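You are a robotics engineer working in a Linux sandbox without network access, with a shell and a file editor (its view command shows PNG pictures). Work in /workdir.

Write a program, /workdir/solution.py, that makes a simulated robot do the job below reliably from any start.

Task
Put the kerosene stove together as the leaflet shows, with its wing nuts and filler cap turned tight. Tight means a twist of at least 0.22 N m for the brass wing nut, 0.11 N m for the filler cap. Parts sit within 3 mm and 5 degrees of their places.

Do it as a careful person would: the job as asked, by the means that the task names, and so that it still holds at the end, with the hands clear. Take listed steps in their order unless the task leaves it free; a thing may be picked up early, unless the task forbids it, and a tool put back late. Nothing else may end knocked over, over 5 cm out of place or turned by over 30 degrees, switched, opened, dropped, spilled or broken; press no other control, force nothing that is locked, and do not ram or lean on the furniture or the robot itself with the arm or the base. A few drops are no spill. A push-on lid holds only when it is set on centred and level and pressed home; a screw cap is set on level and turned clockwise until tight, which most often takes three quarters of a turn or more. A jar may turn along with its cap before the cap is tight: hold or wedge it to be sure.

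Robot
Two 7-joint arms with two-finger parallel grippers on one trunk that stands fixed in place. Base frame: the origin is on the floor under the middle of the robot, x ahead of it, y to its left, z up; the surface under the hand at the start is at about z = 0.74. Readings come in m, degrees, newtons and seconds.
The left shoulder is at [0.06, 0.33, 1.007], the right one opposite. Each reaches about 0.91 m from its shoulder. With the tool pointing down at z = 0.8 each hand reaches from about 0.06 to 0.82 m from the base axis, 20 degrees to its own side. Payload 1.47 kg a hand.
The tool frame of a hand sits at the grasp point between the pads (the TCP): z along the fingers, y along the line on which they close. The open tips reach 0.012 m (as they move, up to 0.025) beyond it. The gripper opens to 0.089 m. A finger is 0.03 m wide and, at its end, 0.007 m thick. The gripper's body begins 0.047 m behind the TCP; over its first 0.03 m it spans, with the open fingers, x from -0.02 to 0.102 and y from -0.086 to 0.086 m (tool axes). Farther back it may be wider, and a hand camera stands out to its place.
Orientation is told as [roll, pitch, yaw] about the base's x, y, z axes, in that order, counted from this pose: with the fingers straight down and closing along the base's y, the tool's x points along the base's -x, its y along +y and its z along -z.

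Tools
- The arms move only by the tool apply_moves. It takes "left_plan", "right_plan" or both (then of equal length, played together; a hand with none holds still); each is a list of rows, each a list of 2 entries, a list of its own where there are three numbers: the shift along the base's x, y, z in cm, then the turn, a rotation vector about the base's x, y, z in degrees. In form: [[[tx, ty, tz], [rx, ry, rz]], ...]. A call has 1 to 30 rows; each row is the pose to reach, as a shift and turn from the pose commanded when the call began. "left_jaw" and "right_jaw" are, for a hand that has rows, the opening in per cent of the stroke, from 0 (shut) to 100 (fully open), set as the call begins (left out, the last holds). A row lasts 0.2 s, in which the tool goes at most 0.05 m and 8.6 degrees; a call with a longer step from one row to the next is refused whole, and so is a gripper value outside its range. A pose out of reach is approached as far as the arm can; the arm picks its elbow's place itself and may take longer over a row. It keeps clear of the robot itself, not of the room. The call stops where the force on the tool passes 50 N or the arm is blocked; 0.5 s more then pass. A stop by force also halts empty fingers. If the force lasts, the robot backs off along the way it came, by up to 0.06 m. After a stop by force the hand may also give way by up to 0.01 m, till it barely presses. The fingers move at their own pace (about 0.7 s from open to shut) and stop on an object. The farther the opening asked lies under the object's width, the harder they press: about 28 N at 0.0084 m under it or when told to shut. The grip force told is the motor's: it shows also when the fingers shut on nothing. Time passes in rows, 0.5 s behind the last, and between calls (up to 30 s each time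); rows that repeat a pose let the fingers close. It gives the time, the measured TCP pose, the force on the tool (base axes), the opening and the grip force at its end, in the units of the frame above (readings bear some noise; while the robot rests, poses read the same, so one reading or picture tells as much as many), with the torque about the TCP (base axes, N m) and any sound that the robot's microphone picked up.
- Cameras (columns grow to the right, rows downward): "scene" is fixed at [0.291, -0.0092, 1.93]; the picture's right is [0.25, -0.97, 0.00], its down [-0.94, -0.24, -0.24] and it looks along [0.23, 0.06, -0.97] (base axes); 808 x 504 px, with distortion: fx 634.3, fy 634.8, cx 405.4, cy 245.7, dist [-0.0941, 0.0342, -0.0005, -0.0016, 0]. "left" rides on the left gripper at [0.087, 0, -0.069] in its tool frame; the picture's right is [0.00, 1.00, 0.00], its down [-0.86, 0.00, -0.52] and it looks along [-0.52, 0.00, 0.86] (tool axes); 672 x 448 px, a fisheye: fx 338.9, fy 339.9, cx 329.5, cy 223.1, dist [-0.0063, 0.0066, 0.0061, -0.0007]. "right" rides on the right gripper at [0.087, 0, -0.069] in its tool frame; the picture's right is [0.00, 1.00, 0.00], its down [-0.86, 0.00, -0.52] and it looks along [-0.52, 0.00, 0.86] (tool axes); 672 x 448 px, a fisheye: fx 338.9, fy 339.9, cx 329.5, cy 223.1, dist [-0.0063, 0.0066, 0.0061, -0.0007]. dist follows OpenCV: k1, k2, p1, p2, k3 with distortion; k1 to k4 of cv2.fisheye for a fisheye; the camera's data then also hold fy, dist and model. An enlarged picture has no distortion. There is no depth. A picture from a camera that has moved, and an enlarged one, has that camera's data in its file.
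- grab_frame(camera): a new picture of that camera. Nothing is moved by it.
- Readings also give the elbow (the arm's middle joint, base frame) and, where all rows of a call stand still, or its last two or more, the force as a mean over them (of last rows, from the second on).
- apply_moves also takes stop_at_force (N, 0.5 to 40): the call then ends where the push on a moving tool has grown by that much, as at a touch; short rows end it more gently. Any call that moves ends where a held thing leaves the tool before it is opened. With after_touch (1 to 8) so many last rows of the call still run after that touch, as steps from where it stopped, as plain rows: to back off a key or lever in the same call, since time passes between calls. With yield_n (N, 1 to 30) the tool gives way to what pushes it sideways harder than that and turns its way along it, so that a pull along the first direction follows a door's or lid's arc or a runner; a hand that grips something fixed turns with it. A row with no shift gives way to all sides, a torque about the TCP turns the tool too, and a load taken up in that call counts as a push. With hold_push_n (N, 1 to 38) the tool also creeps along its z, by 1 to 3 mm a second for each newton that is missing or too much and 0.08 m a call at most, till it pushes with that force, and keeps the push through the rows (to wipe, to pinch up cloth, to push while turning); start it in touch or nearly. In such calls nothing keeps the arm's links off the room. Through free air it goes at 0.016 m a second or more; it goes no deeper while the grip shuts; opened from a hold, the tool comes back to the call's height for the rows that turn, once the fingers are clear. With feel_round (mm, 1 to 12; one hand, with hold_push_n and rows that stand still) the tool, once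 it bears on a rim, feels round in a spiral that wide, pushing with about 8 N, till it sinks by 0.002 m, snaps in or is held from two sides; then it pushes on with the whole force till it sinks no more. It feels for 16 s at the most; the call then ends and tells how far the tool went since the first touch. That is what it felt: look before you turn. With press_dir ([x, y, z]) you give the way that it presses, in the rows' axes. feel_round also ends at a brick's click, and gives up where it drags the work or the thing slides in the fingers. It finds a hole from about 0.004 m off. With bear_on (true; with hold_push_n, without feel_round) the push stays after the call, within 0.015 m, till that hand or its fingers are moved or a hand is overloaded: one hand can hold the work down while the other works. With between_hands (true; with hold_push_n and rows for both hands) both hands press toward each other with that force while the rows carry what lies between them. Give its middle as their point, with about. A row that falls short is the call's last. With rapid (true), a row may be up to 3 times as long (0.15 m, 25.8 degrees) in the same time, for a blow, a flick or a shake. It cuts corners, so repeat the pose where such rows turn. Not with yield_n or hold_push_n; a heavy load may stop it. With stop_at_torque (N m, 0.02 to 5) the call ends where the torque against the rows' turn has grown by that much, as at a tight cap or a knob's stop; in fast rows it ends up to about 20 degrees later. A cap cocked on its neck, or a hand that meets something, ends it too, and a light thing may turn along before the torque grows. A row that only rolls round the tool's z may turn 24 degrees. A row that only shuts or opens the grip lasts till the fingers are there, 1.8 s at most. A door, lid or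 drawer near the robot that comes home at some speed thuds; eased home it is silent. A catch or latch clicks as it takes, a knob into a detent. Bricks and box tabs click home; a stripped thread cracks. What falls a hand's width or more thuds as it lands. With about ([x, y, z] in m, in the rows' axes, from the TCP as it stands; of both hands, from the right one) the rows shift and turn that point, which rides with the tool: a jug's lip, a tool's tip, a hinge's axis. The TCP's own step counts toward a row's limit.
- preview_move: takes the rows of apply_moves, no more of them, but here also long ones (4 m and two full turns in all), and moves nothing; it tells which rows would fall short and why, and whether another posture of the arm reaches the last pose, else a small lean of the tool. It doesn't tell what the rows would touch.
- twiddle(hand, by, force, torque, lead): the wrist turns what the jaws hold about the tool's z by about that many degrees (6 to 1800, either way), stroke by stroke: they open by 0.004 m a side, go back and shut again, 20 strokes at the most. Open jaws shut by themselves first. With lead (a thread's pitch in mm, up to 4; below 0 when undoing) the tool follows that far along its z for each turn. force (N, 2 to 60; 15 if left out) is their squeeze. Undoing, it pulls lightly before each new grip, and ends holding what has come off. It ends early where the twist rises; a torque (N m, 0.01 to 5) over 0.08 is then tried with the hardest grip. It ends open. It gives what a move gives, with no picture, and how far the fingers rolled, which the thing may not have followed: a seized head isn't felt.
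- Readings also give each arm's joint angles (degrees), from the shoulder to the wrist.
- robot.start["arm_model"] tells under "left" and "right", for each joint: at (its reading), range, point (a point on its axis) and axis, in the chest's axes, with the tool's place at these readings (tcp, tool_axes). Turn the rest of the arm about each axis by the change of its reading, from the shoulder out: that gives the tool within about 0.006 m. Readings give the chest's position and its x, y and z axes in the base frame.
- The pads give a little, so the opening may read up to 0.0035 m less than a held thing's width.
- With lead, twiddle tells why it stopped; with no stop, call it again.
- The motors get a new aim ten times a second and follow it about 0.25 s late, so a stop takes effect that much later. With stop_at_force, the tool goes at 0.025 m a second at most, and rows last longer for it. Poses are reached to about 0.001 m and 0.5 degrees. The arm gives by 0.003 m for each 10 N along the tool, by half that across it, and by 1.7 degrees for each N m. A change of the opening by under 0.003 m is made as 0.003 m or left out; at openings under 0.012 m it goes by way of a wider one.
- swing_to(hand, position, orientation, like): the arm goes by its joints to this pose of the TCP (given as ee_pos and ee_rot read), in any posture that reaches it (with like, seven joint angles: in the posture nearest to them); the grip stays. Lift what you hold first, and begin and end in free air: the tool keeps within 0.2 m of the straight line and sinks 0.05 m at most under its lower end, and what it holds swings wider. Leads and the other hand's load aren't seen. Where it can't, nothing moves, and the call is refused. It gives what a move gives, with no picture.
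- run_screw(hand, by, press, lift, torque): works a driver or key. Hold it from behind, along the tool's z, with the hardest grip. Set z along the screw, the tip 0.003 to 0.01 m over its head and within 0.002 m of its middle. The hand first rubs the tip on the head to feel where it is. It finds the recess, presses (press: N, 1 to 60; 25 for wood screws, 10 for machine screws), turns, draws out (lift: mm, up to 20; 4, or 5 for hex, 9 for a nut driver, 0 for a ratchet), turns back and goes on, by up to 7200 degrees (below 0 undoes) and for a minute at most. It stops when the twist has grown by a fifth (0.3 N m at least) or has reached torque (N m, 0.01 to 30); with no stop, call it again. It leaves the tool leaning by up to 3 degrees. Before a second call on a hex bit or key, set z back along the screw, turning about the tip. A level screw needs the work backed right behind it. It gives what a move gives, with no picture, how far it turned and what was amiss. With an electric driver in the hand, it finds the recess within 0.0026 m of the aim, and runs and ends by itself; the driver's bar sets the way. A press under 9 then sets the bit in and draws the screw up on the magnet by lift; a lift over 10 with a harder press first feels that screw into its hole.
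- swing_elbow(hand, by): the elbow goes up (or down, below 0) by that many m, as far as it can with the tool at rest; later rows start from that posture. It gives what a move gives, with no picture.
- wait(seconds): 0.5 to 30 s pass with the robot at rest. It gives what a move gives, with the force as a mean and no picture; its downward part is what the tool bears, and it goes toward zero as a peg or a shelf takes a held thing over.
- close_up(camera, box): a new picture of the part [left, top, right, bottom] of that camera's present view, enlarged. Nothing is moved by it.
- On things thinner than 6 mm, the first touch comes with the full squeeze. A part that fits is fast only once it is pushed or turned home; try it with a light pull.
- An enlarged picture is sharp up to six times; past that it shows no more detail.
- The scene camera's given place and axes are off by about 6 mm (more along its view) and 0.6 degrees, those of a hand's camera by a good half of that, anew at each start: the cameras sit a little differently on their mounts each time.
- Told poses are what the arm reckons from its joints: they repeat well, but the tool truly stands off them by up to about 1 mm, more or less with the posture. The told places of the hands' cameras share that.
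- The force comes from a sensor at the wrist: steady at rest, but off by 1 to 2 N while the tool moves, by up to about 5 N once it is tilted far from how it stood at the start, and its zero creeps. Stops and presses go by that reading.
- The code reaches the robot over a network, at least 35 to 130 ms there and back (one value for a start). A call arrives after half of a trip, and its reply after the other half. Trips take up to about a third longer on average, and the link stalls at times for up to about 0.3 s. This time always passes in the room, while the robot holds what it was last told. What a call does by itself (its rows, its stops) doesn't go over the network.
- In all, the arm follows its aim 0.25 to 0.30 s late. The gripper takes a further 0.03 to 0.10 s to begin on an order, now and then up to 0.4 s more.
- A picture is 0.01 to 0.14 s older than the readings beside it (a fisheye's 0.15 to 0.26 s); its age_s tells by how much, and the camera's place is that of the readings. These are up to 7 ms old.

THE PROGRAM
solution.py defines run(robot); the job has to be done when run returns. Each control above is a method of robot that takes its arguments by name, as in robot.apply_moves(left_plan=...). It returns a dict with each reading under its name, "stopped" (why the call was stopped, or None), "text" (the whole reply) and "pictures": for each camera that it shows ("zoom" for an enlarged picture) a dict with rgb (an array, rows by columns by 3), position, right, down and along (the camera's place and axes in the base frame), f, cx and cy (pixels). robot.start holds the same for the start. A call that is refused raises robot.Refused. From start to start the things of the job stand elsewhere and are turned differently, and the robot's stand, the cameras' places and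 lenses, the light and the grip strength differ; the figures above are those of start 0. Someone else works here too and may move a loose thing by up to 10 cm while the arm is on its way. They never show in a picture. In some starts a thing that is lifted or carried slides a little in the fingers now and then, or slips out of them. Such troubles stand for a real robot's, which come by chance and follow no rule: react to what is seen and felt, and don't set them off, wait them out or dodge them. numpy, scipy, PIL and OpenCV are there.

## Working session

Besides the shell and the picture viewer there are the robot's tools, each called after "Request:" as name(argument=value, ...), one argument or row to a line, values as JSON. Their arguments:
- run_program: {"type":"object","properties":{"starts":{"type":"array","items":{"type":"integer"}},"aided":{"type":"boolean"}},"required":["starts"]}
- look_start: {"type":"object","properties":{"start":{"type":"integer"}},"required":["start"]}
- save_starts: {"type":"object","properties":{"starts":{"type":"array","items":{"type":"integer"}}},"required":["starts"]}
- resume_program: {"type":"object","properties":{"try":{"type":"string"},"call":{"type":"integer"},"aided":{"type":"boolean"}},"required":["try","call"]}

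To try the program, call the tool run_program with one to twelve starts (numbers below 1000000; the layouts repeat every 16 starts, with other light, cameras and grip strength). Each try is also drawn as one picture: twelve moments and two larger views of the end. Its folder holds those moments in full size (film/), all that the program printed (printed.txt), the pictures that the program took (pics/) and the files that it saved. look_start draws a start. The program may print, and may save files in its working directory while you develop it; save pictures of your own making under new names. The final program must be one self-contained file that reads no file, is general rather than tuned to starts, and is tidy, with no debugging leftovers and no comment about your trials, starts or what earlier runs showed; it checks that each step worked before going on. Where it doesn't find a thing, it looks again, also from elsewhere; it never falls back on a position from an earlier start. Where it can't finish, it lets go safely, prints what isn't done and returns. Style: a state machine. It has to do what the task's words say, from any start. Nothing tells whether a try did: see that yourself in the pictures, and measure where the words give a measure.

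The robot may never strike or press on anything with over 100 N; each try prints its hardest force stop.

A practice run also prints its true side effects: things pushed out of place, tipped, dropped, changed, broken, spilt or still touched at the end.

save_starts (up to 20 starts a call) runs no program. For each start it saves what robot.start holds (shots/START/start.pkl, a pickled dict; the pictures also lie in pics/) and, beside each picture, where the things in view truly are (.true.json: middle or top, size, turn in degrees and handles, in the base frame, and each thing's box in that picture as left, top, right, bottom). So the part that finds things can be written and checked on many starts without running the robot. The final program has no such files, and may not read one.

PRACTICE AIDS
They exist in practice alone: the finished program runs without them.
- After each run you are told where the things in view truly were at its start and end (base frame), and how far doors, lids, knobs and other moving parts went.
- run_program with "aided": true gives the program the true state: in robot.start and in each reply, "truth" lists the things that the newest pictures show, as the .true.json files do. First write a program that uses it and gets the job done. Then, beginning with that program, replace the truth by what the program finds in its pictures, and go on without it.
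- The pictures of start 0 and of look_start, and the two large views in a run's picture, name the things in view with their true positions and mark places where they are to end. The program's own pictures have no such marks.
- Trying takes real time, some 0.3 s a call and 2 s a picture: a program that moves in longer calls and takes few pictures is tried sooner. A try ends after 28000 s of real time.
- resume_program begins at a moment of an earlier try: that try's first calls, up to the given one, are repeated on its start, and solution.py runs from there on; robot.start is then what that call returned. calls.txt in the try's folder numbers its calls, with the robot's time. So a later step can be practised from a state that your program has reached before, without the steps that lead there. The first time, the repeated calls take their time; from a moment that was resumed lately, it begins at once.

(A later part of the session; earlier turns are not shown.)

```bash
cd /workdir && cat src/c_vision.py
```

```text
# ------------------------------------------------------------------------------------------------ vision

class View:
    """A picture, with the pose of its camera and of the hand that carries it."""

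    def __init__(self, picture, hand, mount, white):
        axes = np.array([picture["right"], picture["down"], picture["along"]]).T
        self.told = frame(picture["position"])
        self.told[:3, :3] = Rotation.from_matrix(axes).as_matrix()
        self.pose = self.told @ mount
        self.hand, self.white = hand, white
        self.focal = np.array([picture["f"], picture.get("fy", picture["f"])])
        self.centre = np.array([picture["cx"], picture["cy"]])
        self.fisheye = np.array(picture["dist"]) if picture.get("model") == "fisheye" else None
        self.rgb = picture["rgb"]
        self.size = np.array(self.rgb.shape[1::-1])
        self.tones = cv2.GaussianBlur(np.sqrt(self.rgb.astype(np.float32) / 255), (0, 0), 0.8)

    @property
    def eye(self):
        return self.pose[:3, 3]

    def open_field(self):
        """1 where the picture shows the room, 0 where the hand or the lens's rim is in the way."""
        field = (cv2.blur(self.rgb.max(2), (5, 5)) > 3) * self.beside([self.hand])
        return cv2.erode(field, np.ones((9, 9), np.uint8), borderValue=0)

    def beside(self, things):
        """0 where the picture shows one of the things, 1 elsewhere."""
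        field = np.ones(self.rgb.shape[:2], np.float32)
        for thing in things:
            for solid in thing.shape.solids:
                pixels = self.project(carry(thing.pose, solid.skin(0.02)))
                cv2.fillConvexPoly(field, cv2.convexHull(np.clip(pixels, -3000, 3000).astype(np.int32)), 0)
        return field

    def pixels(self, seen):
        """Where points given in the camera's frame lie in the picture."""
        if self.fisheye is None:
            return seen[..., :2] / np.maximum(seen[..., 2:], 1e-6) * self.focal + self.centre
        aside = np.maximum(length(seen[..., :2]), 1e-12)
        angle = np.arctan2(aside, seen[..., 2])
        angle = angle * np.polyval([*self.fisheye[::-1], 1], np.minimum(angle, 1.3) ** 2)
        return seen[..., :2] * (angle / aside)[..., None] * self.focal + self.centre

    def project(self, points):
        return self.pixels((points - self.eye) @ self.pose[:3, :3])

    def apart(self, one, other):
        """How far a thing in one pose lies from itself in another, across the line of sight."""
        return length(np.cross(unit(one.skin - self.eye), other.skin - one.skin)).max()

    def inside(self, pixels, border=2):
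        return ((pixels > border) & (pixels < self.size - 1 - border)).all(-1)

    @staticmethod
    def sample(image, pixels):
        return cv2.remap(image, pixels.astype(np.float32), None, cv2.INTER_LINEAR)

    def visible_edges(self, thing, others):
        """The thing's edge points and tangents, in its own frame, that nothing hides from this camera."""
        eye = carry(inverse(thing.pose), self.eye[None])[0]
        edges = np.vstack([thing.shape.edges] + [flank.outline(eye) for flank in thing.shape.flanks])
        points = carry(thing.pose, edges[:, :3])
        return edges[self.inside(self.project(points)) & ~hidden(points, self.eye, (thing, self.hand, *others))]

    def contrast(self, poses, edges, grain):
        """For each of the poses, how much more the picture changes across the edges than along them."""
        pixels = self.project(carry(poses, edges[:, :3]))
        along = unit(self.project(carry(poses, edges[:, :3] + 0.1 * MM * edges[:, 3:])) - pixels)
        reach = max(1.2, 0.6 * grain * self.focal[0] / length(poses[0, :3, 3] - self.eye))
        across, lengthwise = (length(self.sample(self.tones, pixels + way) - self.sample(self.tones, pixels - way))
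                              for way in (reach * along[..., ::-1] * (1, -1), reach * along))
        return (self.sample(self.open_field, pixels) * (np.minimum(across, 0.25) - np.minimum(lengthwise, 0.25))).mean(1)

    def trace(self, placed, edges, reach):
        """Looks across each edge point, up to reach to either side, for the picture's own edge."""
        seen = carry(placed, edges[:, :3])
        pixels = self.pixels(seen)
        along = unit(self.pixels(carry(placed, edges[:, :3] + 0.1 * MM * edges[:, 3:])) - pixels)
        normals = along[:, ::-1] * (1, -1)
        scale = self.focal[0] / np.median(length(seen))
        wide = max(2.0, reach * scale)
        steps = np.arange(-math.ceil(wide) - 1.5, math.ceil(wide) + 1.6, 0.5)
        lines = pixels[:, None] + steps[:, None] * normals[:, None]
        profile = sum(self.sample(self.tones, lines + aside * along[:, None]) for aside in (-1.5, 0, 1.5)) / 3
        contrast, steps = length(profile[:, 4:] - profile[:, :-4]), steps[2:-2]
        before, here, after = contrast[:, :-2], contrast[:, 1:-1], contrast[:, 2:]
        peaks = np.where((here > before) & (here >= after), np.sqrt(here), 0)
        best = np.arange(len(edges)), np.argmax(peaks * np.exp(-(steps[1:-1] / wide) ** 2), 1)
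        bend = np.minimum(before[best] - 2 * here[best] + after[best], -1e-6)
        offsets = steps[1:-1][best[1]] + 0.25 * (before[best] - after[best]) / bend
        found = (peaks[best] ** 2 > 0.025) & self.inside(pixels, wide + 3)
        return pixels + offsets[:, None] * normals, normals, found, scale


@dataclass
class Match:
    """How well a fitted model lies on the picture: the share and number of its edge points that do, of those shown."""
    share: float
    count: int
    shown: int


def solve(thing, views, others, place, spread, reaches, guides=None):
    """Fits parameters so that the thing's edges fall on those of the views.

    place(x) gives the thing's pose in each camera's frame, spread how far each parameter may be from zero,
    reaches how far from the model an edge is looked for in each round. The first round looks at the guides, if given.
    """
    spread = np.array(spread, float)
    x = np.zeros(len(spread))
    match = Match(0.0, 0, 0)
    for reach in reaches:
        traced, total = [], 0
        for index, (view, placed) in enumerate(zip(views, guides or place(x * spread))):
            edges = view.visible_edges(thing.at(view.pose @ placed), others)
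            if len(edges):
                pixels, normals, found, scale = view.trace(placed, edges, reach)
                noise = max(0.5, 0.15 * MM * scale)
                traced.append((index, edges[found, :3], pixels[found], normals[found] / noise))
                total += len(edges)

        def misfit(trial):
            poses = place(trial * spread)
            return np.concatenate([np.zeros(0)] + [dot(views[index].pixels(carry(poses[index], points)) - pixels, normals)
                                                   for index, points, pixels, normals in traced])

        errors, guides = misfit(x), None
        slopes = np.stack([(misfit(x + 0.01 * axis) - errors) / 0.01 for axis in np.eye(len(x))], 1)
        change = np.zeros(len(x))
        for tolerance in np.geomspace(np.percentile(np.r_[np.abs(errors), 0], 75) + 4 * reach / MM, 1.0, 7):
            weights = 0.25 / (1 + ((errors + slopes @ change) / tolerance) ** 2) ** 1.5
            change = -np.linalg.solve(slopes.T * weights @ slopes + np.eye(len(x)), slopes.T * weights @ errors + x)
        x += change
        count = int((np.abs(misfit(x)) < 2).sum())
        match = Match(count / max(total, 1), count, total)
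    return x * spread, match


SEEN, PLAIN, CLEAR = 0.4, 0.55, 0.7
ON_TABLE = (10 * MM, 10 * MM, 0.1 * MM, 0.05, 0.05, 10)
FINE = np.array([2, 1.2, 0.7, 0.5]) * MM
COARSE = np.r_[4 * MM, 3 * MM, FINE]


def fit(thing, views, others=(), spread=ON_TABLE, about=None, reaches=FINE):
    """The thing's pose as the views show it, free by spread along and about the axes of the frame about.

    The model's size is a little free too, so that a small error in it isn't taken for a change of distance.
    """
    about = frame(thing.position) if about is None else about
    rest = inverse(about) @ thing.pose
    cameras = [inverse(view.pose) @ about for view in views]
    middle = frame(thing.shape.middle)

    def place(x):
        pose = twist(x[:6]) @ rest @ middle @ np.diag([1 + x[6]] * 3 + [1]) @ inverse(middle)
        return [camera @ pose for camera in cameras]

    x, match = solve(thing, views, others, place, [*spread, 0.3 * MM / thing.shape.reach], reaches)
    pose = about @ twist(x[:6]) @ rest
    if not thing.shape.period and abs(pose[2, 2]) > 0.9:
        pose = pose @ frame(yaw=-bearing((inverse(thing.pose) @ pose)[:3, 0]))
    return pose, match


def best_fit(thing, poses, *arguments):
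    """The best of the fits that begin at each of the poses."""
    return max((fit(thing.at(pose), *arguments) for pose in poses), key=lambda fitted: fitted[1].share * fitted[1].count)


def best_place(thing, views, others, yaws=(0,), steps=0, grain=1.3 * MM, about=None):
    """The thing, turned about its spot and shifted by up to steps grains, where its edges lie on the most contrast."""
    about = thing.spot if about is None else about
    shifts = frame(grain * np.array(list(itertools.product(*[range(-steps, steps + 1)] * 2, [0]))))
    best = -np.inf, thing
    for pose in about @ frame(yaw=np.array(yaws)) @ inverse(about) @ thing.pose:
        poses, scores = shifts @ pose, np.zeros(len(shifts))
        for view in views:
            edges = view.visible_edges(thing.at(pose), others)
            if len(edges):
                scores += view.contrast(poses, edges[::1 + len(edges) * len(poses) * len(yaws) // 500000], grain)
        if scores.max() > max(best[0], 0):
            best = scores.max(), thing.at(poses[np.argmax(scores)])
    return best[1]


def fit_mount(thing, views, others, mount):
    """The way a hand's camera sits on its mount, from views of one thing from several sides."""
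    about = frame(thing.position)
    rest = inverse(about) @ thing.pose

    def place(x):
        pose, seat = about @ twist(x[:6]) @ rest, mount @ twist(x[6:12])
        return [inverse(view.told @ seat @ twist(play)) @ pose for view, play in zip(views, x[12:].reshape(-1, 6))]

    spread = [10 * MM, 10 * MM, 0.3 * MM, 0.03, 0.03, 5] + [3 * MM, 3 * MM, 6 * MM] + [0.5] * 3
    spread += ([0.2 * MM] * 3 + [0.03] * 3) * len(views)
    guides = [inverse(view.pose) @ fit(best_place(thing, [view], others, steps=15), [view], others,
                                       (5 * MM, 5 * MM, 8 * MM, 1, 1, 1.5), reaches=COARSE)[0] for view in views]
    x, match = solve(thing, views, others, place, spread, np.r_[MM, FINE], guides)
    return about @ twist(x[:6]) @ rest, mount @ twist(x[6:12]), match


def ramp(values, low, high):
    return np.clip((values - low) / (high - low), 0, 1)


def dark_specks(light):
    return cv2.blur(cv2.morphologyEx(light, cv2.MORPH_BLACKHAT, np.ones((3, 3), np.uint8)), (5, 5))


COLOURS = {
    "green": lambda red, blue, light: ramp(-red, 0.1, 0.3),
    "red": lambda red, blue, light: ramp(red, 0.4, 0.65),
    "brass": lambda red, blue, light: ramp(-blue, 0.12, 0.45) * ramp(-red, -0.5, -0.35),
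    "wood": lambda red, blue, light: ramp(red, 0.04, 0.11) * ramp(-blue, 0.0, 0.08) * ramp(-red, -0.45, -0.35),
    "black": lambda red, blue, light: ramp(-light, 0.4, 0.9) * ramp(-np.abs(red), -0.3, -0.15),
    "pierced": lambda red, blue, light: ramp(dark_specks(light), 0.02, 0.08) * ramp(-np.abs(red), -0.15, -0.08),
}


@dataclass
class Looks:
    """How a part shows from above at a slant: edges and a coloured band round its heart, at one level (all in mm).

    They are round, or oblong if longer tells by how much each end lies farther out than the sides. The same colour
    just beyond the band counts against the part, by the factor apart.
    """
    level: float
    edges: tuple = ()
    colour: str = None
    band: tuple = (0, 0)
    longer: float = 0
    apart: float = 1
    slant: float = 0


LOOKS = {
    "tank": [Looks(98, (27, 41, 64))],
    "plate": [Looks(7, (62, 120), "green", (66, 116))],
    "pan ring": [Looks(10, (54, 72), "black", (56, 70))],
    "chimney": [Looks(84, (57, 60)), Looks(75, (60,), "black", (0, 54), longer=-18, slant=90)],
    "wide sleeve": [Looks(78, (43, 46)), Looks(60, (46,), "pierced", (0, 38), longer=-7, slant=90)],
    "narrow sleeve": [Looks(68, (23, 26)), Looks(33, (26,), "pierced", (0, 20), longer=8, slant=90)],
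    "spreader": [Looks(9, (28,), "brass", (0, 26)), Looks(18, (), "brass", (0, 22), slant=137)],
    "rack": [Looks(28, (), "wood", (0, 23), longer=95)],
    "cap": [Looks(17, (15,), "red", (0, 14)), Looks(20, (), "red", (0, 11), slant=90)],
    "dipstick": [Looks(8, (), "red", (0, 7), apart=2.5, slant=83.5)],
    "nut": [Looks(9, (), "brass", (0, 8))],
    "wick": [Looks(26, (), "brass", (0, 4)), Looks(4, (4,), "brass", (0, 3), longer=23, slant=90)],
}
LEDGES = {"tank": 60, "rack": 32, "plate": 2.5, "pan ring": 0, "chimney": 0, "wide sleeve": 0}
CELL = 2 * MM
FAINT, SURE = 0.1, 0.28


def table_colour(views):
    """The colour that one camera gives to the bare table."""
    points = np.array(list(itertools.product(span(0.3, 0.8, 0.01), span(-0.45, 0.45, 0.01), [TABLE])))
    colours = np.vstack([view.sample(view.rgb, pixels[view.inside(pixels)][None])[0]
                         for view in views for pixels in [view.project(points)]]) + 4.0
    ratio = colours[:, 1] / colours[:, 0]
    plain = colours[(ratio > 0.72) & (ratio < 1.15)]
    return np.median(plain[plain[:, 1] > np.percentile(plain[:, 1], 35)], 0)


def coloured(rgb, white, colour):
    """How much each pixel has the colour, from 0 to 1, judged against the table's."""
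    red, green, blue = np.moveaxis(np.log((rgb + np.float32(4)) / white.astype(np.float32)), -1, 0)
    return COLOURS[colour](red - green, blue - green, green)


def from_above(views, others, window, level):
    """For each view, the window of a level plane as it shows from straight above, and the weight of each cell."""
    cells = np.stack(np.meshgrid(*(np.arange(low, high, CELL) for low, high in zip(*window)), [TABLE + level],
                                 indexing="ij"), -1)[:, :, 0].astype(np.float32)
    for view in views:
        pixels = view.project(cells)
        sharpness = view.focal[0] / length(cells - view.eye) ** 2
        weight = view.sample(view.open_field * view.beside(others), pixels) * sharpness ** 2
        if weight.any():
            shrink = max(0.3, 0.4 * CELL * view.focal[0] / (view.eye[2] - TABLE - level))
            yield view, view.sample(cv2.GaussianBlur(view.rgb, (0, 0), shrink), pixels), weight.astype(np.float32)


def votes(looks, views, others, window):
    """How much each cell of the window looks like the part's middle, and the best turn of a long part there."""
    sums, total = 0, 1e-3
    for view, rgb, weight in from_above(views, others, window, looks.level * MM):
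        tones = np.sqrt(rgb / np.float32(255))
        down, right = (cv2.Sobel(tones, -1, dx, 1 - dx) / 8 for dx in (0, 1))
        strength = dot(down, down) + dot(right, right) + 0.02 ** 2
        layers = [(dot(down, down) - dot(right, right)) / strength, 2 * dot(down, right) / strength,
                  coloured(rgb, view.white, looks.colour) if looks.colour else 0 * weight]
        sums, total = sums + np.array(layers) * weight, total + weight
    if np.isscalar(sums):
        return np.zeros((1, 1)), np.zeros((1, 1))
    layers = (sums / total).astype(np.float32)
    extent = int((max([*looks.edges, looks.band[1]]) * (1.3 if looks.longer else 1) + max(0, looks.longer) + 16) * MM / CELL)
    x, y = np.mgrid[-extent:extent + 1, -extent:extent + 1] * CELL / MM

    def spread(layer, kernel):
        return cv2.filter2D(layer, -1, kernel.astype(np.float32), borderType=cv2.BORDER_CONSTANT)

    def score(yaw):
        (cos, sin), parts = polar(1, yaw), []
        radius = (np.maximum(np.abs(x * cos + y * sin) - looks.longer, np.abs(y * cos - x * sin)) if looks.longer
                  else np.hypot(x, y))
        if looks.edges:
            rings = sum(np.exp(-((radius - edge) / 1.5) ** 2) for edge in looks.edges)
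            angle = 2 * np.arctan2(*np.gradient(radius)[::-1])
            parts.append((spread(layers[0], rings * np.cos(angle)) + spread(layers[1], rings * np.sin(angle))) / rings.sum())
        if looks.colour:
            band = (radius >= looks.band[0]) & (radius <= looks.band[1])
            rim = (radius > looks.band[1] + 5) & (radius < looks.band[1] + 14)
            parts.append(spread(layers[2], band / band.sum() - looks.apart * rim / rim.sum()))
        return np.prod(np.maximum(parts, 0), 0) ** (1 / len(parts))

    yaws = np.arange(0, 180 if looks.longer else 1, 4)
    scores = np.array([score(yaw) for yaw in yaws], np.float32)
    return scores.max(0), yaws[scores.argmax(0)]


def clearest(views, point, others, count=3):
    """The views that show the point best."""
    def sharpness(view):
        pixel = view.project(point[None])
        shown = (view.inside(pixel, 15)[0] and view.sample(view.open_field, pixel[None])[0, 0] > 0.5
                 and not hidden(point[None], view.eye, others)[0])
        return shown * view.focal[0] * (view.eye[2] - point[2]) / length(view.eye - point) ** 2
    return sorted((view for view in views if sharpness(view) > 0), key=sharpness, reverse=True)[:count]


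def search(kind, looks, views, others, window, count=1, ledge=None):
    """The things of a kind and with these looks that seem to rest within the window, best first, each with its score.

    They rest in the open on the table, or at the height of a ledge. The search ends once it is sure of count things.
    """
    shape, floor = SHAPES[kind], ledge or TABLE
    looks = replace(looks, level=looks.level + (floor - TABLE) / MM)
    border = int((shape.reach + 0.015) / CELL)
    window = np.array(window) + np.array([[-1], [1]]) * border * CELL
    higher = [other for other in others if other.top[2] > TABLE + looks.level * MM and not ledge]
    scores, turns = votes(looks, views, higher, window)
    scores[:border] = scores[-border:] = scores[:, :border] = scores[:, -border:] = 0
    found = []
    for _ in range(count + (3 if ledge else 6)):
        cell = np.unravel_index(np.argmax(scores), scores.shape)
        vote, place = float(scores[cell]), window[0] + CELL * np.array(cell)
        if vote < FAINT or sum(score >= max(vote, SURE) for score, _ in found) >= count:
            break
        cv2.circle(scores, (int(cell[1]), int(cell[0])), int(max(0.022, 0.6 * shape.radius) / CELL), 0, -1)
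        outward = bearing(place - window.mean(0)) * bool(looks.slant)
        spot = frame((*place, floor), yaw=outward + wrap(turns[cell] - outward, 180))
        near = [other for other in others if length(other.position - spot[:3, 3]) < 0.45]
        chosen = clearest(views, np.r_[place, TABLE + looks.level * MM], near)
        if chosen and all(other.distance(spot[None, :3, 3] + (0, 0, 3 * MM))[0] > 2 * MM for other in near):
            pose, match = settle(Thing(kind, shape, spot @ resting(kind, looks.slant)), chosen, near)
            if not overlaps(Thing(kind, shape, pose), near):
                found.append((vote * math.sqrt(match.share), Thing(kind, shape, pose)))
    return sorted((entry for entry in found if entry[0] >= FAINT), key=lambda entry: -entry[0])


def settle(thing, views, others):
    """The pose of a thing at rest whose place is roughly known, and whose turn is not unless it is the rack."""
    shape = thing.shape
    half = 5 if thing.kind == "rack" else (shape.period or 0) / 2 if thing.standing else 90 if shape.reach > 0.04 else 180
    if thing.standing and LOOKS[thing.kind][0].edges:
        thing = best_place(thing, views, others, steps=4)
        thing = best_place(thing, views, others, span(-half, half, 1.5), about=thing.pose)
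    else:
        grain = np.clip(shape.reach / 15, 1.3 * MM, 3.5 * MM)
        thing = best_place(thing, views, others, span(-half, half, math.degrees(grain / shape.reach)), 4, grain)
    return fit_at_rest(thing, views, others)


def fit_at_rest(thing, views, others):
    """The pose of a thing at rest, whose height is known; how a lying one is rolled about its axis isn't kept."""
    if thing.standing or perched(thing):
        return fit(thing, views, others, reaches=COARSE)
    spread = (5 * MM, 5 * MM, 0.2 * MM, 8 if thing.shape.period else 0.01, 1.5, 10)
    pose, match = fit(thing, views, others, spread, thing.spot, COARSE)
    return thing.at(pose).spot @ resting(thing.kind, lie_of(thing).slant), match


def find_near(thing, views, others):
    """The pose of a thing that rests within some millimetres of where it is thought to be."""
    pose, match = fit_at_rest(thing, views, others)
    settled, better = settle(thing.at(pose), views, others)
    spun = thing.kind == "tank" and length(step_between(pose, settled)[1]) > 45
    return (settled, better) if better.share > match.share + 0.03 and not spun else (pose, match)


def find_lie(thing, views, others):
    """The pose of a thing that rests about where it is thought to be, on whichever of its sides, or askew."""
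    spot = shifted(thing.spot, z=thing.skin[:, 2].min() - TABLE)
    poses = [thing.pose] + [spot @ resting(thing.kind, lie.slant)
                            for lie in LIES[thing.kind] if lie.on_table and lie is not lie_of(thing)]
    pose, match = max((find_near(thing.at(pose), views, others) for pose in poses),
                      key=lambda fitted: fitted[1].share ** 2 * fitted[1].count)
    if match.share < CLEAR and any(other.distance(thing.skin).min() < 0.01 for other in others):
        askew, better = find_askew(thing.at(pose), views, others)
        if better.share > match.share + 0.15:
            return askew, better
    return pose, match


def likeliest(thing, poses, views, others, grain):
    """Those ten of the poses in which the thing's edges lie on the most contrast."""
    scores = np.zeros(len(poses))
    for view in views:
        edges = view.visible_edges(thing, others)
        if len(edges):
            scores += view.contrast(poses, edges[::1 + len(edges) // 200], grain)
    return poses[np.argsort(-scores)[:10]]


def find_askew(thing, views, others):
    """The pose of a thing that leans on another or is caught on it, a little over where it is thought to be."""
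    most, aside = math.degrees(min(0.5, 0.016 / thing.shape.reach)), span(-9, 9, 3)
    x, y, z, roll, pitch = np.array(list(itertools.product(aside, aside, span(0, 21, 3), *[span(-1, 1, 0.34)] * 2))).T
    middle = frame(thing.middle)
    poses = middle @ frame(np.c_[x, y, z] * MM, most * roll, most * pitch) @ inverse(middle) @ thing.pose
    spread = (4 * MM, 4 * MM, 4 * MM, most / 2, most / 2, 5)
    return best_fit(thing, likeliest(thing, poses, views, others, 3 * MM), views, others, spread, middle, COARSE)


def find_held(thing, view, others, pads):
    """The pose of a thing between the pads: about as it was taken, unless the view shows that it has slid or drooped."""
    def slid(xs, zs, rolls, pitches):
        x, z, roll, pitch = np.array(list(itertools.product(xs, zs, rolls, pitches))).T
        return pads @ frame(np.c_[x, 0 * x, z] * MM, roll, pitch) @ inverse(pads) @ thing.pose

    def best_of(starts):
        other, better = best_fit(thing, starts, [view], others, (2 * MM, 0.5 * MM, 3 * MM, 2, 8, 2), pads, COARSE)
        differs = better.share > match.share + 0.15 and view.apart(thing, thing.at(other)) > MM
        return (other, better) if differs else (pose, match)

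    pose, match = fit(thing, [view], others, (0.7 * MM, 0.5 * MM, 0.5 * MM, 1.5, 1.5, 1), pads)
    shift, turn = step_between(thing.pose, pose)
    if match.share < CLEAR + 0.1 or length(shift) > 1.5 * MM:
        sunk, better = best_fit(thing, slid([0], (2, 5, 8), [0], [0]), [view], others,
                                (0.3 * MM, 0.5 * MM, 3 * MM, 1.5, 1.5, 1), pads)
        if better.share > match.share - 0.03 and dot(sunk[:3, 3] - thing.position, pads[:3, 2]) > 1.5 * MM:
            pose, match = sunk, better
    if match.share < CLEAR + 0.1 or length(shift) > 2.5 * MM or length(turn) > 3:
        pitches = span(-16, 16, 8)
        pose, match = best_of([*slid((0, -4, 4), [0], [0], pitches), *slid([0], [5], [0], pitches)])
    if match.share < PLAIN + 0.05 and match.shown:
        poses = slid(span(-14, 14, 2), span(-2, 10, 2), span(-12, 12, 2), span(-27, 27, 2.5))
        pose, match = best_of(likeliest(thing, poses, [view], others, 2 * MM))
    return pose, match


def search_stove(stove, parts, view, others):
    """The pose of a stove that was moved, found by the highest of its parts that are round about its middle."""
    landmark = max((part for part in parts if part.shape.radius > 0.04), key=lambda part: part.top[2])
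    looks = LOOKS[landmark.kind][0]
    looks = replace(looks, level=looks.level + (landmark.position[2] - TABLE) / MM)
    window = np.array(around(stove.position, 0.27))
    scores = votes(looks, [view], [], window)[0]
    spot = window[0] + CELL * np.array(np.unravel_index(np.argmax(scores), scores.shape))
    poses = frame((*spot, TABLE), yaw=bearing(stove.pose[:3, 0]) + np.arange(-30, 31, 5))
    return best_fit(stove, poses, [view], others, ON_TABLE, frame((*spot, TABLE)), COARSE)


def wicks_in(rack, views, others):
    """The wicks that stand in the rack, whose holes lie toward one of its ends."""
    def stocked(yaw):
        wicks = [Thing("wick", SHAPES["wick"], rack.pose @ frame(yaw=yaw) @ frame(np.array(hole) * MM))
                 for hole in RACK_HOLES]
        spread = (MM, MM, 0.1 * MM, 0.1, 0.1, 0.1)
        fits = [fit(wick, clearest(views, wick.middle + (0, 0, 0.02), others), others, spread) for wick in wicks]
        return [(wick, match.share) for wick, (_, match) in zip(wicks, fits) if match.share >= SEEN]
    return [wick for wick, _ in max(stocked(0), stocked(180), key=lambda stock: sum(share for _, share in stock))]
```

```bash
cd /workdir && cat src/b_parts.py src/d_arm.py
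```

```text
# ------------------------------------------------------------------------------------------------- parts

WICK_TUBES = [polar(34, angle) for angle in range(0, 360, 60)]
POSTS = [polar(96, angle) for angle in (90, 210, 330)]
NECK = polar(93, -90)
GAUGE_TUBE = polar(94.5, 30)
RACK_HOLES = [(x, 0, 8) for x in range(-90, 71, 32)]
BARS = range(0, 360, 72)


def sleeve(outer, height):
    return Shape([Tube(outer, outer - 3, 0, height)],
                 [circle(outer, height), circle(outer - 3, height), circle(outer, 0)],
                 [Flank((outer, outer), (4, height - 4))])


def wing(yaw):
    profile = [(6.5, 9.3), (7.5, 15), (10, 17.5), (13, 18), (16, 16.5), (17, 13), (15, 8.5), (7.5, 3)]
    return [polyline(*[(x, y, z) for x, z in profile], yaw=yaw, step=1.5) for y in (-1.7, 1.7)]


SHAPES = {
    "tank": Shape(
        [Tube(114, 0, 0, 60), Tube(36, 0, 60, 91), Tube(64, 41, 91, 98.2), Tube(53.9, 48.8, 98, 106.2),
         Tube(27, 0, 91, 98.2), Tube(19, 0, 98, 110.2), Tube(10.4, 8.7, 60, 76.2, NECK),
         Tube(6.6, 4.4, 60, 84.2, GAUGE_TUBE)]
        + [Tube(7.3, 5.3, 60, 101.2, at) for at in WICK_TUBES]
        + [tube for at in POSTS for tube in (Tube(7, 0, 60, 190, at), Tube(3, 0, 190, 211, at))],
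        [circle(19, 110.2), circle(22.05, 98.2), circle(27, 98.2), circle(41, 98.2), circle(48.8, 106.2),
         circle(53.9, 106.2), circle(64, 98.2)]
        + [circle(radius, 101.2, at) for at in WICK_TUBES for radius in (5.3, 7.3)]
        + [circle(radius, 76.2, NECK) for radius in (8.7, 10.4)]
        + [circle(radius, 84.2, GAUGE_TUBE) for radius in (4.4, 6.6)]
        + [edge for at in POSTS for edge in (circle(7, 190, at), circle(2.2, 211, at))],
        [flank for at in POSTS for flank in (Flank((7, 7), (110, 186), at), Flank((3, 3), (193, 209), at))],
        period=360),
    "rack": Shape(
        [Box((-120, 120), (-25, 25), (0, 32))],
        [polyline((-120, -25, z), (120, -25, z), (120, 25, z), (-120, 25, z), (-120, -25, z)) for z in (0, 32)],
        period=180),
    "wick": Shape([Tube(3.9, 0, 2, 58.5), Tube(3, 0, 0, 60)], [circle(4, 51.3)],
                  lathe((0, 0), (3, 0), (4, 2.2), (4, 51.3)) + lathe((3.85, 51.3), (3.85, 59.15), (0, 60))),
    "dipstick": Shape(
        [Tube(3, 0, 2.7, 33.5), Tube(1.5, 0, 0, 2.7), Tube(7.4, 0, 36.5, 48.2), Tube(5, 0, 33.5, 51)], [circle(5, 51)],
        lathe((0, 0), (1.5, 0), (3, 2.7), (3, 33.5)) + lathe((0, 33.5), (5.5, 33.5), (7.5, 36.5), (7.5, 48.2), (5, 51)),
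        step=4 * MM, heart=42.25 * MM),
    "cap": Shape([Tube(15.4, 11.5, 0, 16.5), Tube(14.7, 0, 14, 17)], [circle(11.5, 0), circle(15.45, 0), circle(14.75, 17)],
                 lathe((15.45, 0), (15.45, 16.3), (14.75, 17))),
    "narrow sleeve": sleeve(26, 68),
    "wide sleeve": sleeve(46, 78),
    "chimney": sleeve(60, 84),
    "spreader": Shape([Tube(22, 0, 0, 6), Tube(28, 0, 6, 9), Tube(7.5, 0, 9, 28)],
                      [circle(28, 9), circle(28, 6)], [Flank((7.5, 7.5), (16, 25))]),
    "plate": Shape(
        [Tube(120.5, 62.2, 0, 2.5), Tube(120.5, 117.5, 0, 12)],
        [circle(120.5, 12), circle(117.5, 12), circle(120.5, 0), circle(62.2, 2.5)]
        + [circle(4, 2.5, at) for at in POSTS], period=120),
    "nut": Shape(
        [Tube(7, 3.15, 0, 9), Box((6, 17), (-1.7, 1.7), (7, 17)), Box((6, 17), (-1.7, 1.7), (7, 17), 180)],
        [circle(7.5, 0), circle(6.8, 9.3), circle(3.35, 9.3), *wing(0), *wing(180)],
        lathe((7.5, 0), (6.8, 9.3)), period=180, step=4 * MM),
    "pan ring": Shape(
        [Tube(60, 54, 0, 6), Tube(72, 54, 6, 10)]
        + [box for yaw in BARS for box in (Box((34, 101), (-3, 3), (29, 41), yaw),
                                           Box((56, 70), (-3, 3), (10, 29), yaw))],
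        [circle(72, 10), circle(54, 10)]
        + [polyline((36, y, z), (99, y, z), yaw=yaw, step=5) for yaw in BARS for y in (-3, 3) for z in (29, 41)],
        period=72),
}


def fingertip(opening):
    """How far the fingertips reach beyond the TCP; the fingers swing on links."""
    return math.sqrt(0.055 ** 2 - (0.035465 - (0.089 - opening) / 2) ** 2) - 0.030039


def hand_shape(opening):
    """The hand with its camera, in the tool frame."""
    return hand_with_gap(round(2 * opening / MM) / 2)


@functools.cache
def hand_with_gap(gap):
    half, tip = gap / 2, fingertip(gap * MM) / MM
    fingers = [box for side in (-1, 1) for box in (
        Box((-15, 15), (side * half, side * (half + 7)), (tip - 42, tip)),
        Box((-11, 11), (side * (half + 7), side * (half + 13.5)), (tip - 42, tip - 9)),
        Box((-15, 15), (side * (half - 10), side * (half + 19)), (tip - 58, tip - 38)),
        Box((-8, 8), (side * half, side * min(half + 50, 87)), (-95, tip - 52)))]
    body = [Box((-28, 32), (-51, 51), (-150, -45)), Box((-58, -28), (-20, 20), (-120, -80)),
            Box((92, 112), (-18, 18), (-102, -62)), Box((70, 92), (-18, 18), (-102, -74)),
            Box((30, 80), (-5, 5), (-135, -100)), Tube(48, 0, -290, -150)]
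    shape = Shape(fingers + body, step=22 * MM)
    front = np.vstack([box.skin(9 * MM) for box in fingers[2::4] + fingers[3::4] + body[:4]])
    skin = np.vstack([shape.skin[shape.skin[:, 2] < -0.1], front[front[:, 2] > -0.1]]
                     + [box.skin(6 * MM) for box in fingers[0::4] + fingers[1::4]])
    shape.skin = skin[np.min([solid.distance(skin) for solid in shape.solids], 0) > -MM]
    shape.solids = fingers + body[:1]
    return shape


LOOSE = 4.5 * MM


@dataclass
class Grip:
    """A way to hold a part: the tool's pose in the part's frame and the part's width there, give or take tolerance.

    The hand comes down from lift above, with the jaws at opening, goes the last bit, thrust, along its fingers,
    and feels up to sink farther for the table. It carries the part at a share of its usual pace, or draws it along
    the table, and opens by play to let go.
    """
    pose: np.ndarray
    width: float
    opening: float
    cost: float = 0.0
    lift: float = 0.095
    thrust: float = 0.0
    sink: float = 0.0
    tolerance: float = LOOSE
    pace: float = 1.0
    draws: bool = False
    play: float = 8 * MM

    @property
    def release(self):
        return max(self.width + self.play, 13 * MM)

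    def turned(self, yaw):
        return replace(self, pose=frame(yaw=yaw) @ self.pose)


def pinches(point, depth, width, opening, pitches=(0, 10, -10, 20, -20, 30, -30), base=np.eye(4), cost=0.0, **manner):
    """Grips on a point, closing along y, with the lowest corner of the fingertips depth under it (all in mm)."""
    grips = []
    for pitch, yaw in itertools.product(pitches, (0, 180)):
        cos, sin = polar(1, abs(pitch))
        inward = min(15, depth / max(2 * sin, 1e-9))
        upward = (depth - inward * sin) / cos
        pad = np.array([np.sign(pitch) * (inward - 15), 0, fingertip(width * MM) / MM - upward])
        pose = base @ tool_pose(np.array(point) * MM, 0, pitch, yaw) @ frame(-pad * MM)
        grips.append(Grip(pose, width * MM, opening * MM, cost + abs(pitch) / 7, **manner))
    return grips


def resting(kind, slant):
    """The pose of a part that touches the table, relative to its spot, when its top leans by slant toward x."""
    pose = frame(pitch=slant) @ frame(yaw=90 * (kind == "nut" and slant > 0)) @ frame(-SHAPES[kind].heart)
    return shifted(pose, z=-carry(pose, SHAPES[kind].skin)[:, 2].min())


ANY_TURN = range(0, 360, 15)


@dataclass
class Lie:
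    """A way for a part to rest, and the grips for it, each also after the turns about the part's axis.

    A fallen part is righted: let go on the table at that slant, it tips on to its foot, or to its side first.
    Where the fingers reach under the part, they have to let go at drop (in mm) over its seat.
    """
    slant: float
    grips: list = ()
    turns: range = (0,)
    righted: float = None
    drop: float = None
    on_table: bool = True


def by_ends(kind, slant, level, depth, cost=0):
    """Grips on both ends of a lying part, at a level over the table; they serve to move it, not to right it."""
    pose = resting(kind, slant)
    xs = carry(pose, SHAPES[kind].skin)[:, 0]
    middle, width = frame(((xs.min() + xs.max()) / 2, 0, 0), yaw=90), np.ptp(xs) / MM
    return pinches((0, 0, level), depth, width, min(width + 16, 89), base=inverse(pose) @ middle, cost=cost)


def lying(kind, slant, heights, depth, width, **manner):
    """The lie of a small part on its side, to be pinched at the first of the heights on its axis, or in need at any."""
    pose = resting(kind, slant)
    points = carry(pose, np.outer(heights, (0, 0, MM))) / MM
    level = points[0, 2]
    grips = pinches(points[0], depth, width, width + 13, (35, 45, 25, 55, 0, 15, -15, -30, -45), inverse(pose),
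                    sink=2 * MM * (level - depth < 1))
    depth = min(depth, level - 1.5)
    for point in points:
        grips += pinches(point, depth, width, width + 8, (0, 15, -15, 30, -30), inverse(pose), cost=7)
    return Lie(slant, grips + by_ends(kind, slant, level, depth, cost=8), **manner)


def toppled(kind, grips):
    """The lie of a sleeve on its side, to be righted by the grips at its rim."""
    return Lie(90, grips + by_ends(kind, 90, 2 * SHAPES[kind].radius / MM - 6, 10), (0, 180), righted=10)


STEEP = (-40, -30, -50, 40, 30, 50)
LIES = {
    "tank": [Lie(0)],
    "rack": [Lie(0)],
    "wick": [Lie(0, pinches((0, 0, 56), 10, 8, 22, (0, 10, -10, 20, -20)), ANY_TURN[:12]),
             lying("wick", 90, (52, 30, 4), 3.4, 8, drop=26)],
    "dipstick": [lying("dipstick", 83.5, 42.25, 6.7, 15)],
    "cap": [Lie(0, pinches((0, 0, 11), 7, 30.4, 44, (0,)) + pinches((0, 0, 11), 9, 30.4, 44, (20, -20, 40, -40), cost=3),
                ANY_TURN[:12]),
            lying("cap", 90, 8.5, 9, 30.4, righted=20),
            lying("cap", 180, 8.5, 7, 30.4, righted=100, turns=ANY_TURN)],
    "narrow sleeve": [Lie(0, pinches((0, 0, 58), 12, 52, 70), ANY_TURN[:12]),
                      toppled("narrow sleeve", pinches((0, 0, 52), 18, 52, 70, STEEP))],
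    "spreader": [Lie(0, pinches((0, 0, 22), 9, 15, 34), ANY_TURN[:12]), lying("spreader", 137, 7.5, 10, 56, righted=50)],
    "wide sleeve": [Lie(0, pinches((0, 43.2, 73), 5, 5.7, 22), ANY_TURN),
                    toppled("wide sleeve", pinches((0, 43.8, 74), 7, 4.5, 20, STEEP, thrust=0.03))],
    "chimney": [Lie(0, pinches((0, 57.5, 79), 5, 5, 22), ANY_TURN),
                toppled("chimney", pinches((0, 58, 80), 8, 4.5, 20, STEEP, thrust=0.03))],
    "plate": [Lie(0, pinches((0, 0, 1), 1, 57.65, 65, (0,), frame((0, -90 * MM, 0.7 * MM), roll=-1.2), sink=5 * MM,
                             tolerance=0.25 * MM, pace=0.5), range(0, 360, 20)),
              Lie(7.7, pinches((0, 0, 1), 1, 58.6, 80, (0,), frame((0, -93.5 * MM, -4.5 * MM), roll=-17), pace=0.7,
                               play=14 * MM), range(0, 360, 20), drop=9.5, on_table=False)],
    "nut": [Lie(0, pinches((0, 0, 5), 3, 14.5, 26) + pinches((0, 0, 13), 8, 34, 44, base=frame(yaw=90), cost=1.5)
                + pinches((0, 0, 14), 3, 3.8, 13, (0,), cost=6)),
            lying("nut", 94, 13, 5.8, 34, righted=20), lying("nut", 120, 13, 3.4, 34, righted=33)],
    "pan ring": [Lie(0, pinches((53, 0, 36), 9, 6, 22, (0,)) + pinches((53, 0, 36), 11, 6, 22, (10, -10, 20, -20), cost=3),
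                     BARS)],
}
LIES["dipstick"][0].grips += pinches((-11, 0, 7.5), 6.3, 15, 27, (0,), inverse(resting("dipstick", 83.5)), cost=2)
RACK_GRIPS = [grip for x in (0, -32, 32) for grip in pinches((x, 0, 24), 12, 50, 64, cost=abs(x) / 32, draws=True)]
RIM_GRIPS = [grip for aside in (0, 15, -15, 30, -30)
             for grip in pinches((0, 119, 8), 4, 5, 18, (0,), frame(yaw=aside - 90), abs(aside) / 8, draws=True)]
HANDLES = {NECK: (70, 6, 21, (0, 15, -15)), GAUGE_TUBE: (76, 10, 13, (0, 15, -15)),
           **{spot: (130, 20, 14, (50, -45)) for spot in POSTS}}


def lie_of(thing):
    aloft = thing.position[2] > TABLE + 0.05
    return min(LIES[thing.kind], key=lambda lie: abs(lie.slant - lean(thing.pose)) + 10 * (aloft and lie.on_table))


def perched(thing):
    """Whether a thing rests on another or leans on one."""
    return thing.skin[:, 2].min() > TABLE + 1.5 * MM or abs(lie_of(thing).slant - lean(thing.pose)) > 3


def laid_down(thing):
    """The pose, relative to its spot, in which a thing comes to rest when it is let go on the table."""
    slants = [lie.slant for lie in LIES[thing.kind] if lie.on_table]
    return resting(thing.kind, min(slants, key=lambda slant: abs(slant - lean(thing.pose))))


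def propped(pose, side, slope):
    """The plate's pose with its edge raised on one side, given as a bearing in its own frame."""
    pivot = frame(yaw=side) @ frame((-SHAPES["plate"].radius, 0, 0))
    return pose @ pivot @ frame(pitch=-slope) @ inverse(pivot)


@functools.cache
def handle_grips(spot):
    """The grips on one of the tank's upright stubs that the hand can come down to without meeting the tank."""
    height, depth, width, pitches = HANDLES[spot]
    tank, ways = Thing("tank", SHAPES["tank"], np.eye(4)), frame(np.outer(span(0, 0.13, 0.015), (0, 0, 1)))
    return [grip for base in frame(np.r_[spot, 0] * MM, yaw=np.arange(0, 180, 20))
            for grip in pinches((0, 0, height), depth, width, width + 20, pitches, base, lift=0.13, draws=True)
            if tank.distance(carry(ways @ grip.pose, hand_shape(grip.opening).skin)).min() > MM]


@dataclass
class Thread:
    """How a part is screwed down, with lengths in mm.

    When set on, it stands slack above its home. The fingertips work at tips above its foot, and the jaws change
    between shut and wide. A winged part is driven by its wings, which lie loosely between the jaws.
    """
    pitch: float
    slack: float
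    tips: float
    shut: float
    wide: float
    torque: float
    winged: bool


CAP_THREAD = Thread(2.0, 4.5, 4.0, 0, 42, 0.2, False)
NUT_THREAD = Thread(1.0, 6.5, 10.5, 8, 40, 0.34, True)


@dataclass(eq=False)
class Seat:
    """Where a part belongs on the tank, with heights in mm.

    Its foot is home at level. Counted from there, it is brought at hover, meets its guide at entry, is surely in
    the guide below inside, and is let go at drop or, without one, where it bears.
    """
    kind: str
    spot: tuple
    level: float
    hover: float
    entry: float
    inside: float
    drop: float = None
    yaws: range = ANY_TURN
    thread: Thread = None
    guide: str = "tank"

    @property
    def rest(self):
        """How far over its home the part is when the hand lets go."""
        return (self.thread.slack if self.thread else self.drop or 0) * MM

    def pose(self, yaw=0):
        return frame(np.array([*self.spot, self.level]) * MM, yaw=yaw)


MIDDLE = (0, 0)
LEAFLET = [
    *(Seat("wick", spot, 60, 62, 41, 30, drop=9) for spot in WICK_TUBES),
    Seat("dipstick", GAUGE_TUBE, 60, 45, 24, 14, drop=3),
    Seat("cap", NECK, 62, 40, 14, 8, thread=CAP_THREAD),
    Seat("narrow sleeve", MIDDLE, 98.2, 40, 14, 3),
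    Seat("spreader", MIDDLE, 160.2, 35, 6, 3),
    Seat("wide sleeve", MIDDLE, 98.2, 105, 71, 6.5, drop=5),
    Seat("chimney", MIDDLE, 98.2, 105, 78, 7, drop=6.5),
    Seat("plate", MIDDLE, 190, 42, 21, 3, yaws=range(0, 360, 120)),
    *(Seat("nut", spot, 192.5, 40, 18.5, 14, thread=NUT_THREAD) for spot in POSTS),
    Seat("pan ring", MIDDLE, 186.5, 50, 6, 3, yaws=range(-90, 270, 72), guide="plate"),
]
ON_THE_TABLE = Seat("any", MIDDLE, 0, 95, 8, 14)


# -------------------------------------------------------------------------------------------------- arms

STROKE = 0.089
REST_HEIGHT = 1.16
CAMERA = frame((0.087, 0, -0.069), pitch=-31.17) @ frame(yaw=90)


def straight(start, end, step=0.04, turn=8.0):
    """Poses along the straight way from one pose to another."""
    shift, rotation = step_between(start, end)
    count = max(1, math.ceil(length(shift) / step), math.ceil(length(rotation) / turn))
    poses = np.array([twist(np.r_[0, 0, 0, rotation * (index + 1) / count]) @ start for index in range(count)])
    poses[:, :3, 3] = start[:3, 3] + shift * np.arange(1, count + 1)[:, None] / count
    return poses


class Link:
    """The robot and its newest readings."""

    def __init__(self, robot):
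        self.robot, self.readings = robot, dict(robot.start)

    def call(self, control, **arguments):
        try:
            reply = getattr(self.robot, control)(**arguments)
        except self.robot.Refused as refusal:
            raise Trouble(f"{control} was refused: {refusal}") from None
        self.readings.update(reply)
        return reply


@dataclass
class Load:
    """What a hand holds, with its pose in the tool frame: now, and as it was taken."""
    thing: Thing
    pose: np.ndarray
    grip: Grip
    taken: np.ndarray = None


class Arm:
    """One arm with its gripper and camera."""

    UPPER, FOREARM, HAND = (0.293, 0.0525), (0.3425, 0.0775), (0.247, 0.076)

    def __init__(self, link, side):
        self.link, self.side = link, side
        self.outward = 1 if side == "left" else -1
        self.shoulder = np.array([0.06, 0.33 * self.outward, 1.007])
        self.aim = self.pose
        self.mount = np.eye(4)
        self.white = None
        self.lens = View(link.readings["pictures"][side], None, self.mount, None)
        self.load = None

    def reading(self, name):
        return np.array(self.link.readings[f"{self.side}_{name}"], float)

    @property
    def pose(self):
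        return tool_pose(self.reading("ee_pos"), *self.reading("ee_rot"))

    @property
    def opening(self):
        return float(self.reading("width"))

    @property
    def yaw(self):
        return tool_angles(self.aim)[2]

    @property
    def holding(self):
        """Whether the load is still between the fingers, as it was taken or by another of its grips."""
        if not self.load or self.opening < 1.5 * MM:
            return False
        others = [grip.width for grip in LIES[self.load.thing.kind][0].grips]
        return abs(self.opening - self.load.grip.width) < LOOSE or any(abs(self.opening - width) < MM for width in others)

    def joints(self, poses):
        """The joint angles that give the poses with the elbow straight up, and how much room they and the body leave."""
        across, along = poses[..., :3, 0], poses[..., :3, 2]
        hub = poses[..., :3, 3] - self.HAND[0] * along - self.shoulder
        upper, lower = math.hypot(*self.UPPER), math.hypot(*self.FOREARM)
        kinks = math.atan2(*self.UPPER[::-1]), math.atan2(*self.FOREARM[::-1])
        forearm = unit(hub * (1, 1, 0))
        for _ in range(10):
            offset = unit(forearm - dot(forearm, along)[..., None] * along)
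            wrist = hub - self.HAND[1] * offset
            reach, heading = length(wrist), np.arctan2(wrist[..., 1], wrist[..., 0])
            elbow = np.arccos(np.clip((upper ** 2 + lower ** 2 - reach ** 2) / (2 * upper * lower), -1, 1)) - sum(kinks)
            lift = (np.arctan2(length(wrist[..., :2]), wrist[..., 2]) - kinks[0]
                    - np.arccos(np.clip((upper ** 2 + reach ** 2 - lower ** 2) / (2 * upper * reach), -1, 1)))
            slope = lift + np.pi - elbow
            forearm = np.stack([np.sin(slope) * np.cos(heading), np.sin(slope) * np.sin(heading), np.cos(slope)], -1)
        normal = np.stack([-np.sin(heading), np.cos(heading), 0 * heading], -1)
        hinge = unit(np.cross(forearm, along))
        roll = np.arctan2(dot(np.cross(normal, hinge), forearm), dot(normal, hinge))
        bend = np.arccos(np.clip(dot(forearm, along), -1, 1))
        spin = np.arctan2(dot(np.cross(offset, across), along), dot(offset, across))
        angles = np.degrees(np.stack([heading, lift, 0 * lift, np.pi - elbow, roll, bend, spin], -1))
        room = np.min([(upper + lower - 0.006 - reach) * 400, (length(wrist[..., :2]) - 0.12) * 400,
                       174 - angles[..., 3], angles[..., 5] - 12, 110 - np.abs(angles[..., 4]),
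                       152 - np.abs(angles[..., 6]), 110 - np.abs(angles[..., 0]),
                       (length((hub + self.shoulder) * (1, 0.4, 0)) - 0.1) * 400,
                       (length(hub[..., :2] + (0, 2 * self.shoulder[1])) - 0.25) * 250], 0)
        return angles * np.where(np.arange(7) % 2, 1, -self.outward), room

    def room(self, poses):
        """Roughly how many degrees the tightest joint has to spare at each pose; below zero it is out of reach."""
        return self.joints(poses)[1]

    def within_reach(self, pose, room):
        """The pose, drawn in toward the shoulder or pushed out from it until the joints have that much room."""
        outward = unit((pose[:3, 3] - self.shoulder) * (1, 1, 0))
        poses = frame(np.array(sorted(span(-0.2, 0.12, 0.005), key=abs))[:, None] * outward) @ pose
        return poses[np.argmax((self.room(poses) >= room) & self.reaches_as_it_is(poses))]

    def swept(self, waypoints, step, turn):
        """Poses along the way through the waypoints, going round the shoulder and never past the wrist's stop."""
        offset, angles = waypoints[:, :3, 3] - self.shoulder, tool_angles(waypoints)
        spin = wrap(angles[:, 2] - bearing(offset) - 180)
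        knots = np.column_stack([bearing(offset), length(offset[:, :2]), offset[:, 2], angles[:, :2], spin])
        shares = np.linspace(0, len(knots) - 1, 60 * len(knots) - 59)
        for _ in range(2):
            heading, radius, height, roll, pitch, spin = (np.interp(shares, range(len(knots)), k) for k in knots.T)
            offset = np.column_stack([radius * np.cos(np.radians(heading)), radius * np.sin(np.radians(heading)), height])
            poses = tool_pose(self.shoulder + offset, roll, pitch, spin + heading + 180)
            shifts, turns = step_between(poses[:-1], poses[1:])
            rows = np.r_[0, np.cumsum(np.maximum(length(shifts) / step, length(turns) / turn) + 1e-9)]
            shares = np.interp(np.linspace(0, rows[-1], math.ceil(rows[-1]) + 1), rows, shares)
        return poses[1:]

    def follow(self, poses, opening=None, **options):
        """Goes through the poses, one a row; tells why the robot stopped on the way, if it did."""
        poses = np.reshape(poses, (-1, 4, 4))
        if opening is not None:
            options[f"{self.side}_jaw"] = float(np.clip(100 * opening / STROKE, 0, 100))
        while len(poses):
            shifts, turns = step_between(self.aim, poses[:30])
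            for index in range(1, len(turns)):
                if length(turns[index] - turns[index - 1]) > 180:
                    turns[index] *= 1 - 360 / length(turns[index])
            count = max(1, int(np.argmax(np.r_[length(turns), 360] > 200)))
            rows = [[(100 * shift).tolist(), turn.tolist()] for shift, turn in zip(shifts[:count], turns[:count])]
            stopped = self.link.call("apply_moves", **{f"{self.side}_plan": rows}, **options)["stopped"]
            self.aim, poses = poses[count - 1], poses[count:]
            if stopped or not self.is_at(self.aim):
                self.aim = self.pose
                return stopped or "it fell short"
        return None

    def is_at(self, pose):
        shift, turn = step_between(self.pose, pose)
        return length(shift) < 8 * MM and length(turn) < 5

    @property
    def twisted(self):
        """Whether the shoulder has wound itself up, so that its first joint may soon reach a stop."""
        return abs(self.reading("joint angles")[0] - self.joints(self.pose)[0][0]) > 70

    def reaches_as_it_is(self, poses):
        """Whether the poses need no other posture: on a twisted shoulder the elbow can't go to the side."""
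        hub = poses[..., :3, 3] - self.HAND[0] * poses[..., :3, 2] - self.shoulder
        return self.twisted * np.hypot(hub[..., 1], length(hub[..., ::2]) - self.UPPER[0]) < 0.425

    def go(self, pose, opening=None, step=0.04, **options):
        return self.follow(straight(self.aim, pose, step), opening, **options)

    def touch(self, *poses, force=4.0, step=5 * MM):
        """Goes slowly from pose to pose; tells whether it met something on the way."""
        legs = [straight(*ends, step) for ends in itertools.pairwise([self.aim, *poses])]
        return bool(self.follow(np.vstack(legs), stop_at_force=force))

    def set_jaws(self, opening):
        self.follow(self.aim, opening)

    def line_up(self, pose):
        if self.go(pose, step=0.015):
            raise Trouble(f"the {self.side} hand was stopped while lining up")

    def roll(self, pose, angle, pace, **options):
        """Takes up the pose, then turns the wrist clockwise by the angle, at most by pace in a row."""
        poses = pose @ frame(yaw=span(0, angle, pace))
        return self.follow([*straight(self.aim, pose), *poses[1:], poses[-1]], **options)

    def rise(self, height):
        """Goes straight up, by as much of the height as is within reach."""
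        poses = straight(self.aim, shifted(self.aim, z=height), 0.02)
        poses = poses[:max(1, int(np.argmin(np.r_[self.room(poses), -np.inf] > min(0, self.room(self.aim) - 1))))]
        return self.follow([*poses, poses[-1]])

    def swing(self, pose):
        """Goes by the joints to a pose in free air, into the posture with the elbow up."""
        reply = self.link.call("swing_to", hand=self.side, position=pose[:3, 3].tolist(),
                               orientation=tool_angles(pose).tolist(), like=self.joints(pose)[0].tolist())
        self.aim = self.pose if reply["stopped"] else pose
        if reply["stopped"]:
            raise Trouble(f"the {self.side} arm was stopped in a swing ({reply['stopped']})")

    @property
    def rest_pose(self):
        return self.round_shoulder(22, 0.31, REST_HEIGHT)

    def round_shoulder(self, heading, radius, height, pitch=0.0):
        """A pose with the camera on the far side; the heading counts toward the arm's own side."""
        heading *= self.outward
        return tool_pose((*(self.shoulder[:2] + polar(radius, heading)), height), 0, pitch, heading + 180)

    def hand(self, pose=None, opening=None):
        shape = hand_shape(self.opening if opening is None else opening)
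        return Thing("hand", shape, self.pose if pose is None else pose)

    def look(self, points=None, margin=0.0):
        """A picture from the hand's camera: the whole view, or an enlarged one of the points and a margin round them."""
        if points is None:
            picture = self.link.call("grab_frame", camera=self.side)["pictures"][self.side]
            return View(picture, self.hand(), self.mount, self.white)
        seen = carry(inverse(self.pose @ CAMERA @ self.mount), points)
        pixels, size, border = self.lens.pixels(seen), self.lens.size, 8 + margin * self.lens.focal / length(seen).min()
        low, high = np.clip(pixels.min(0) - border, 0, size), np.clip(pixels.max(0) + border, 0, size)
        half = np.clip((high - low).max() / 2, 45, size.min() / 2)
        middle = np.clip((low + high) / 2, half, size - half)
        box = [int(value) for value in (*(middle - half), *(middle + half))]
        picture = self.link.call("close_up", camera=self.side, box=box)["pictures"]["zoom"]
        return View(picture, self.hand(), self.mount, self.white)
```

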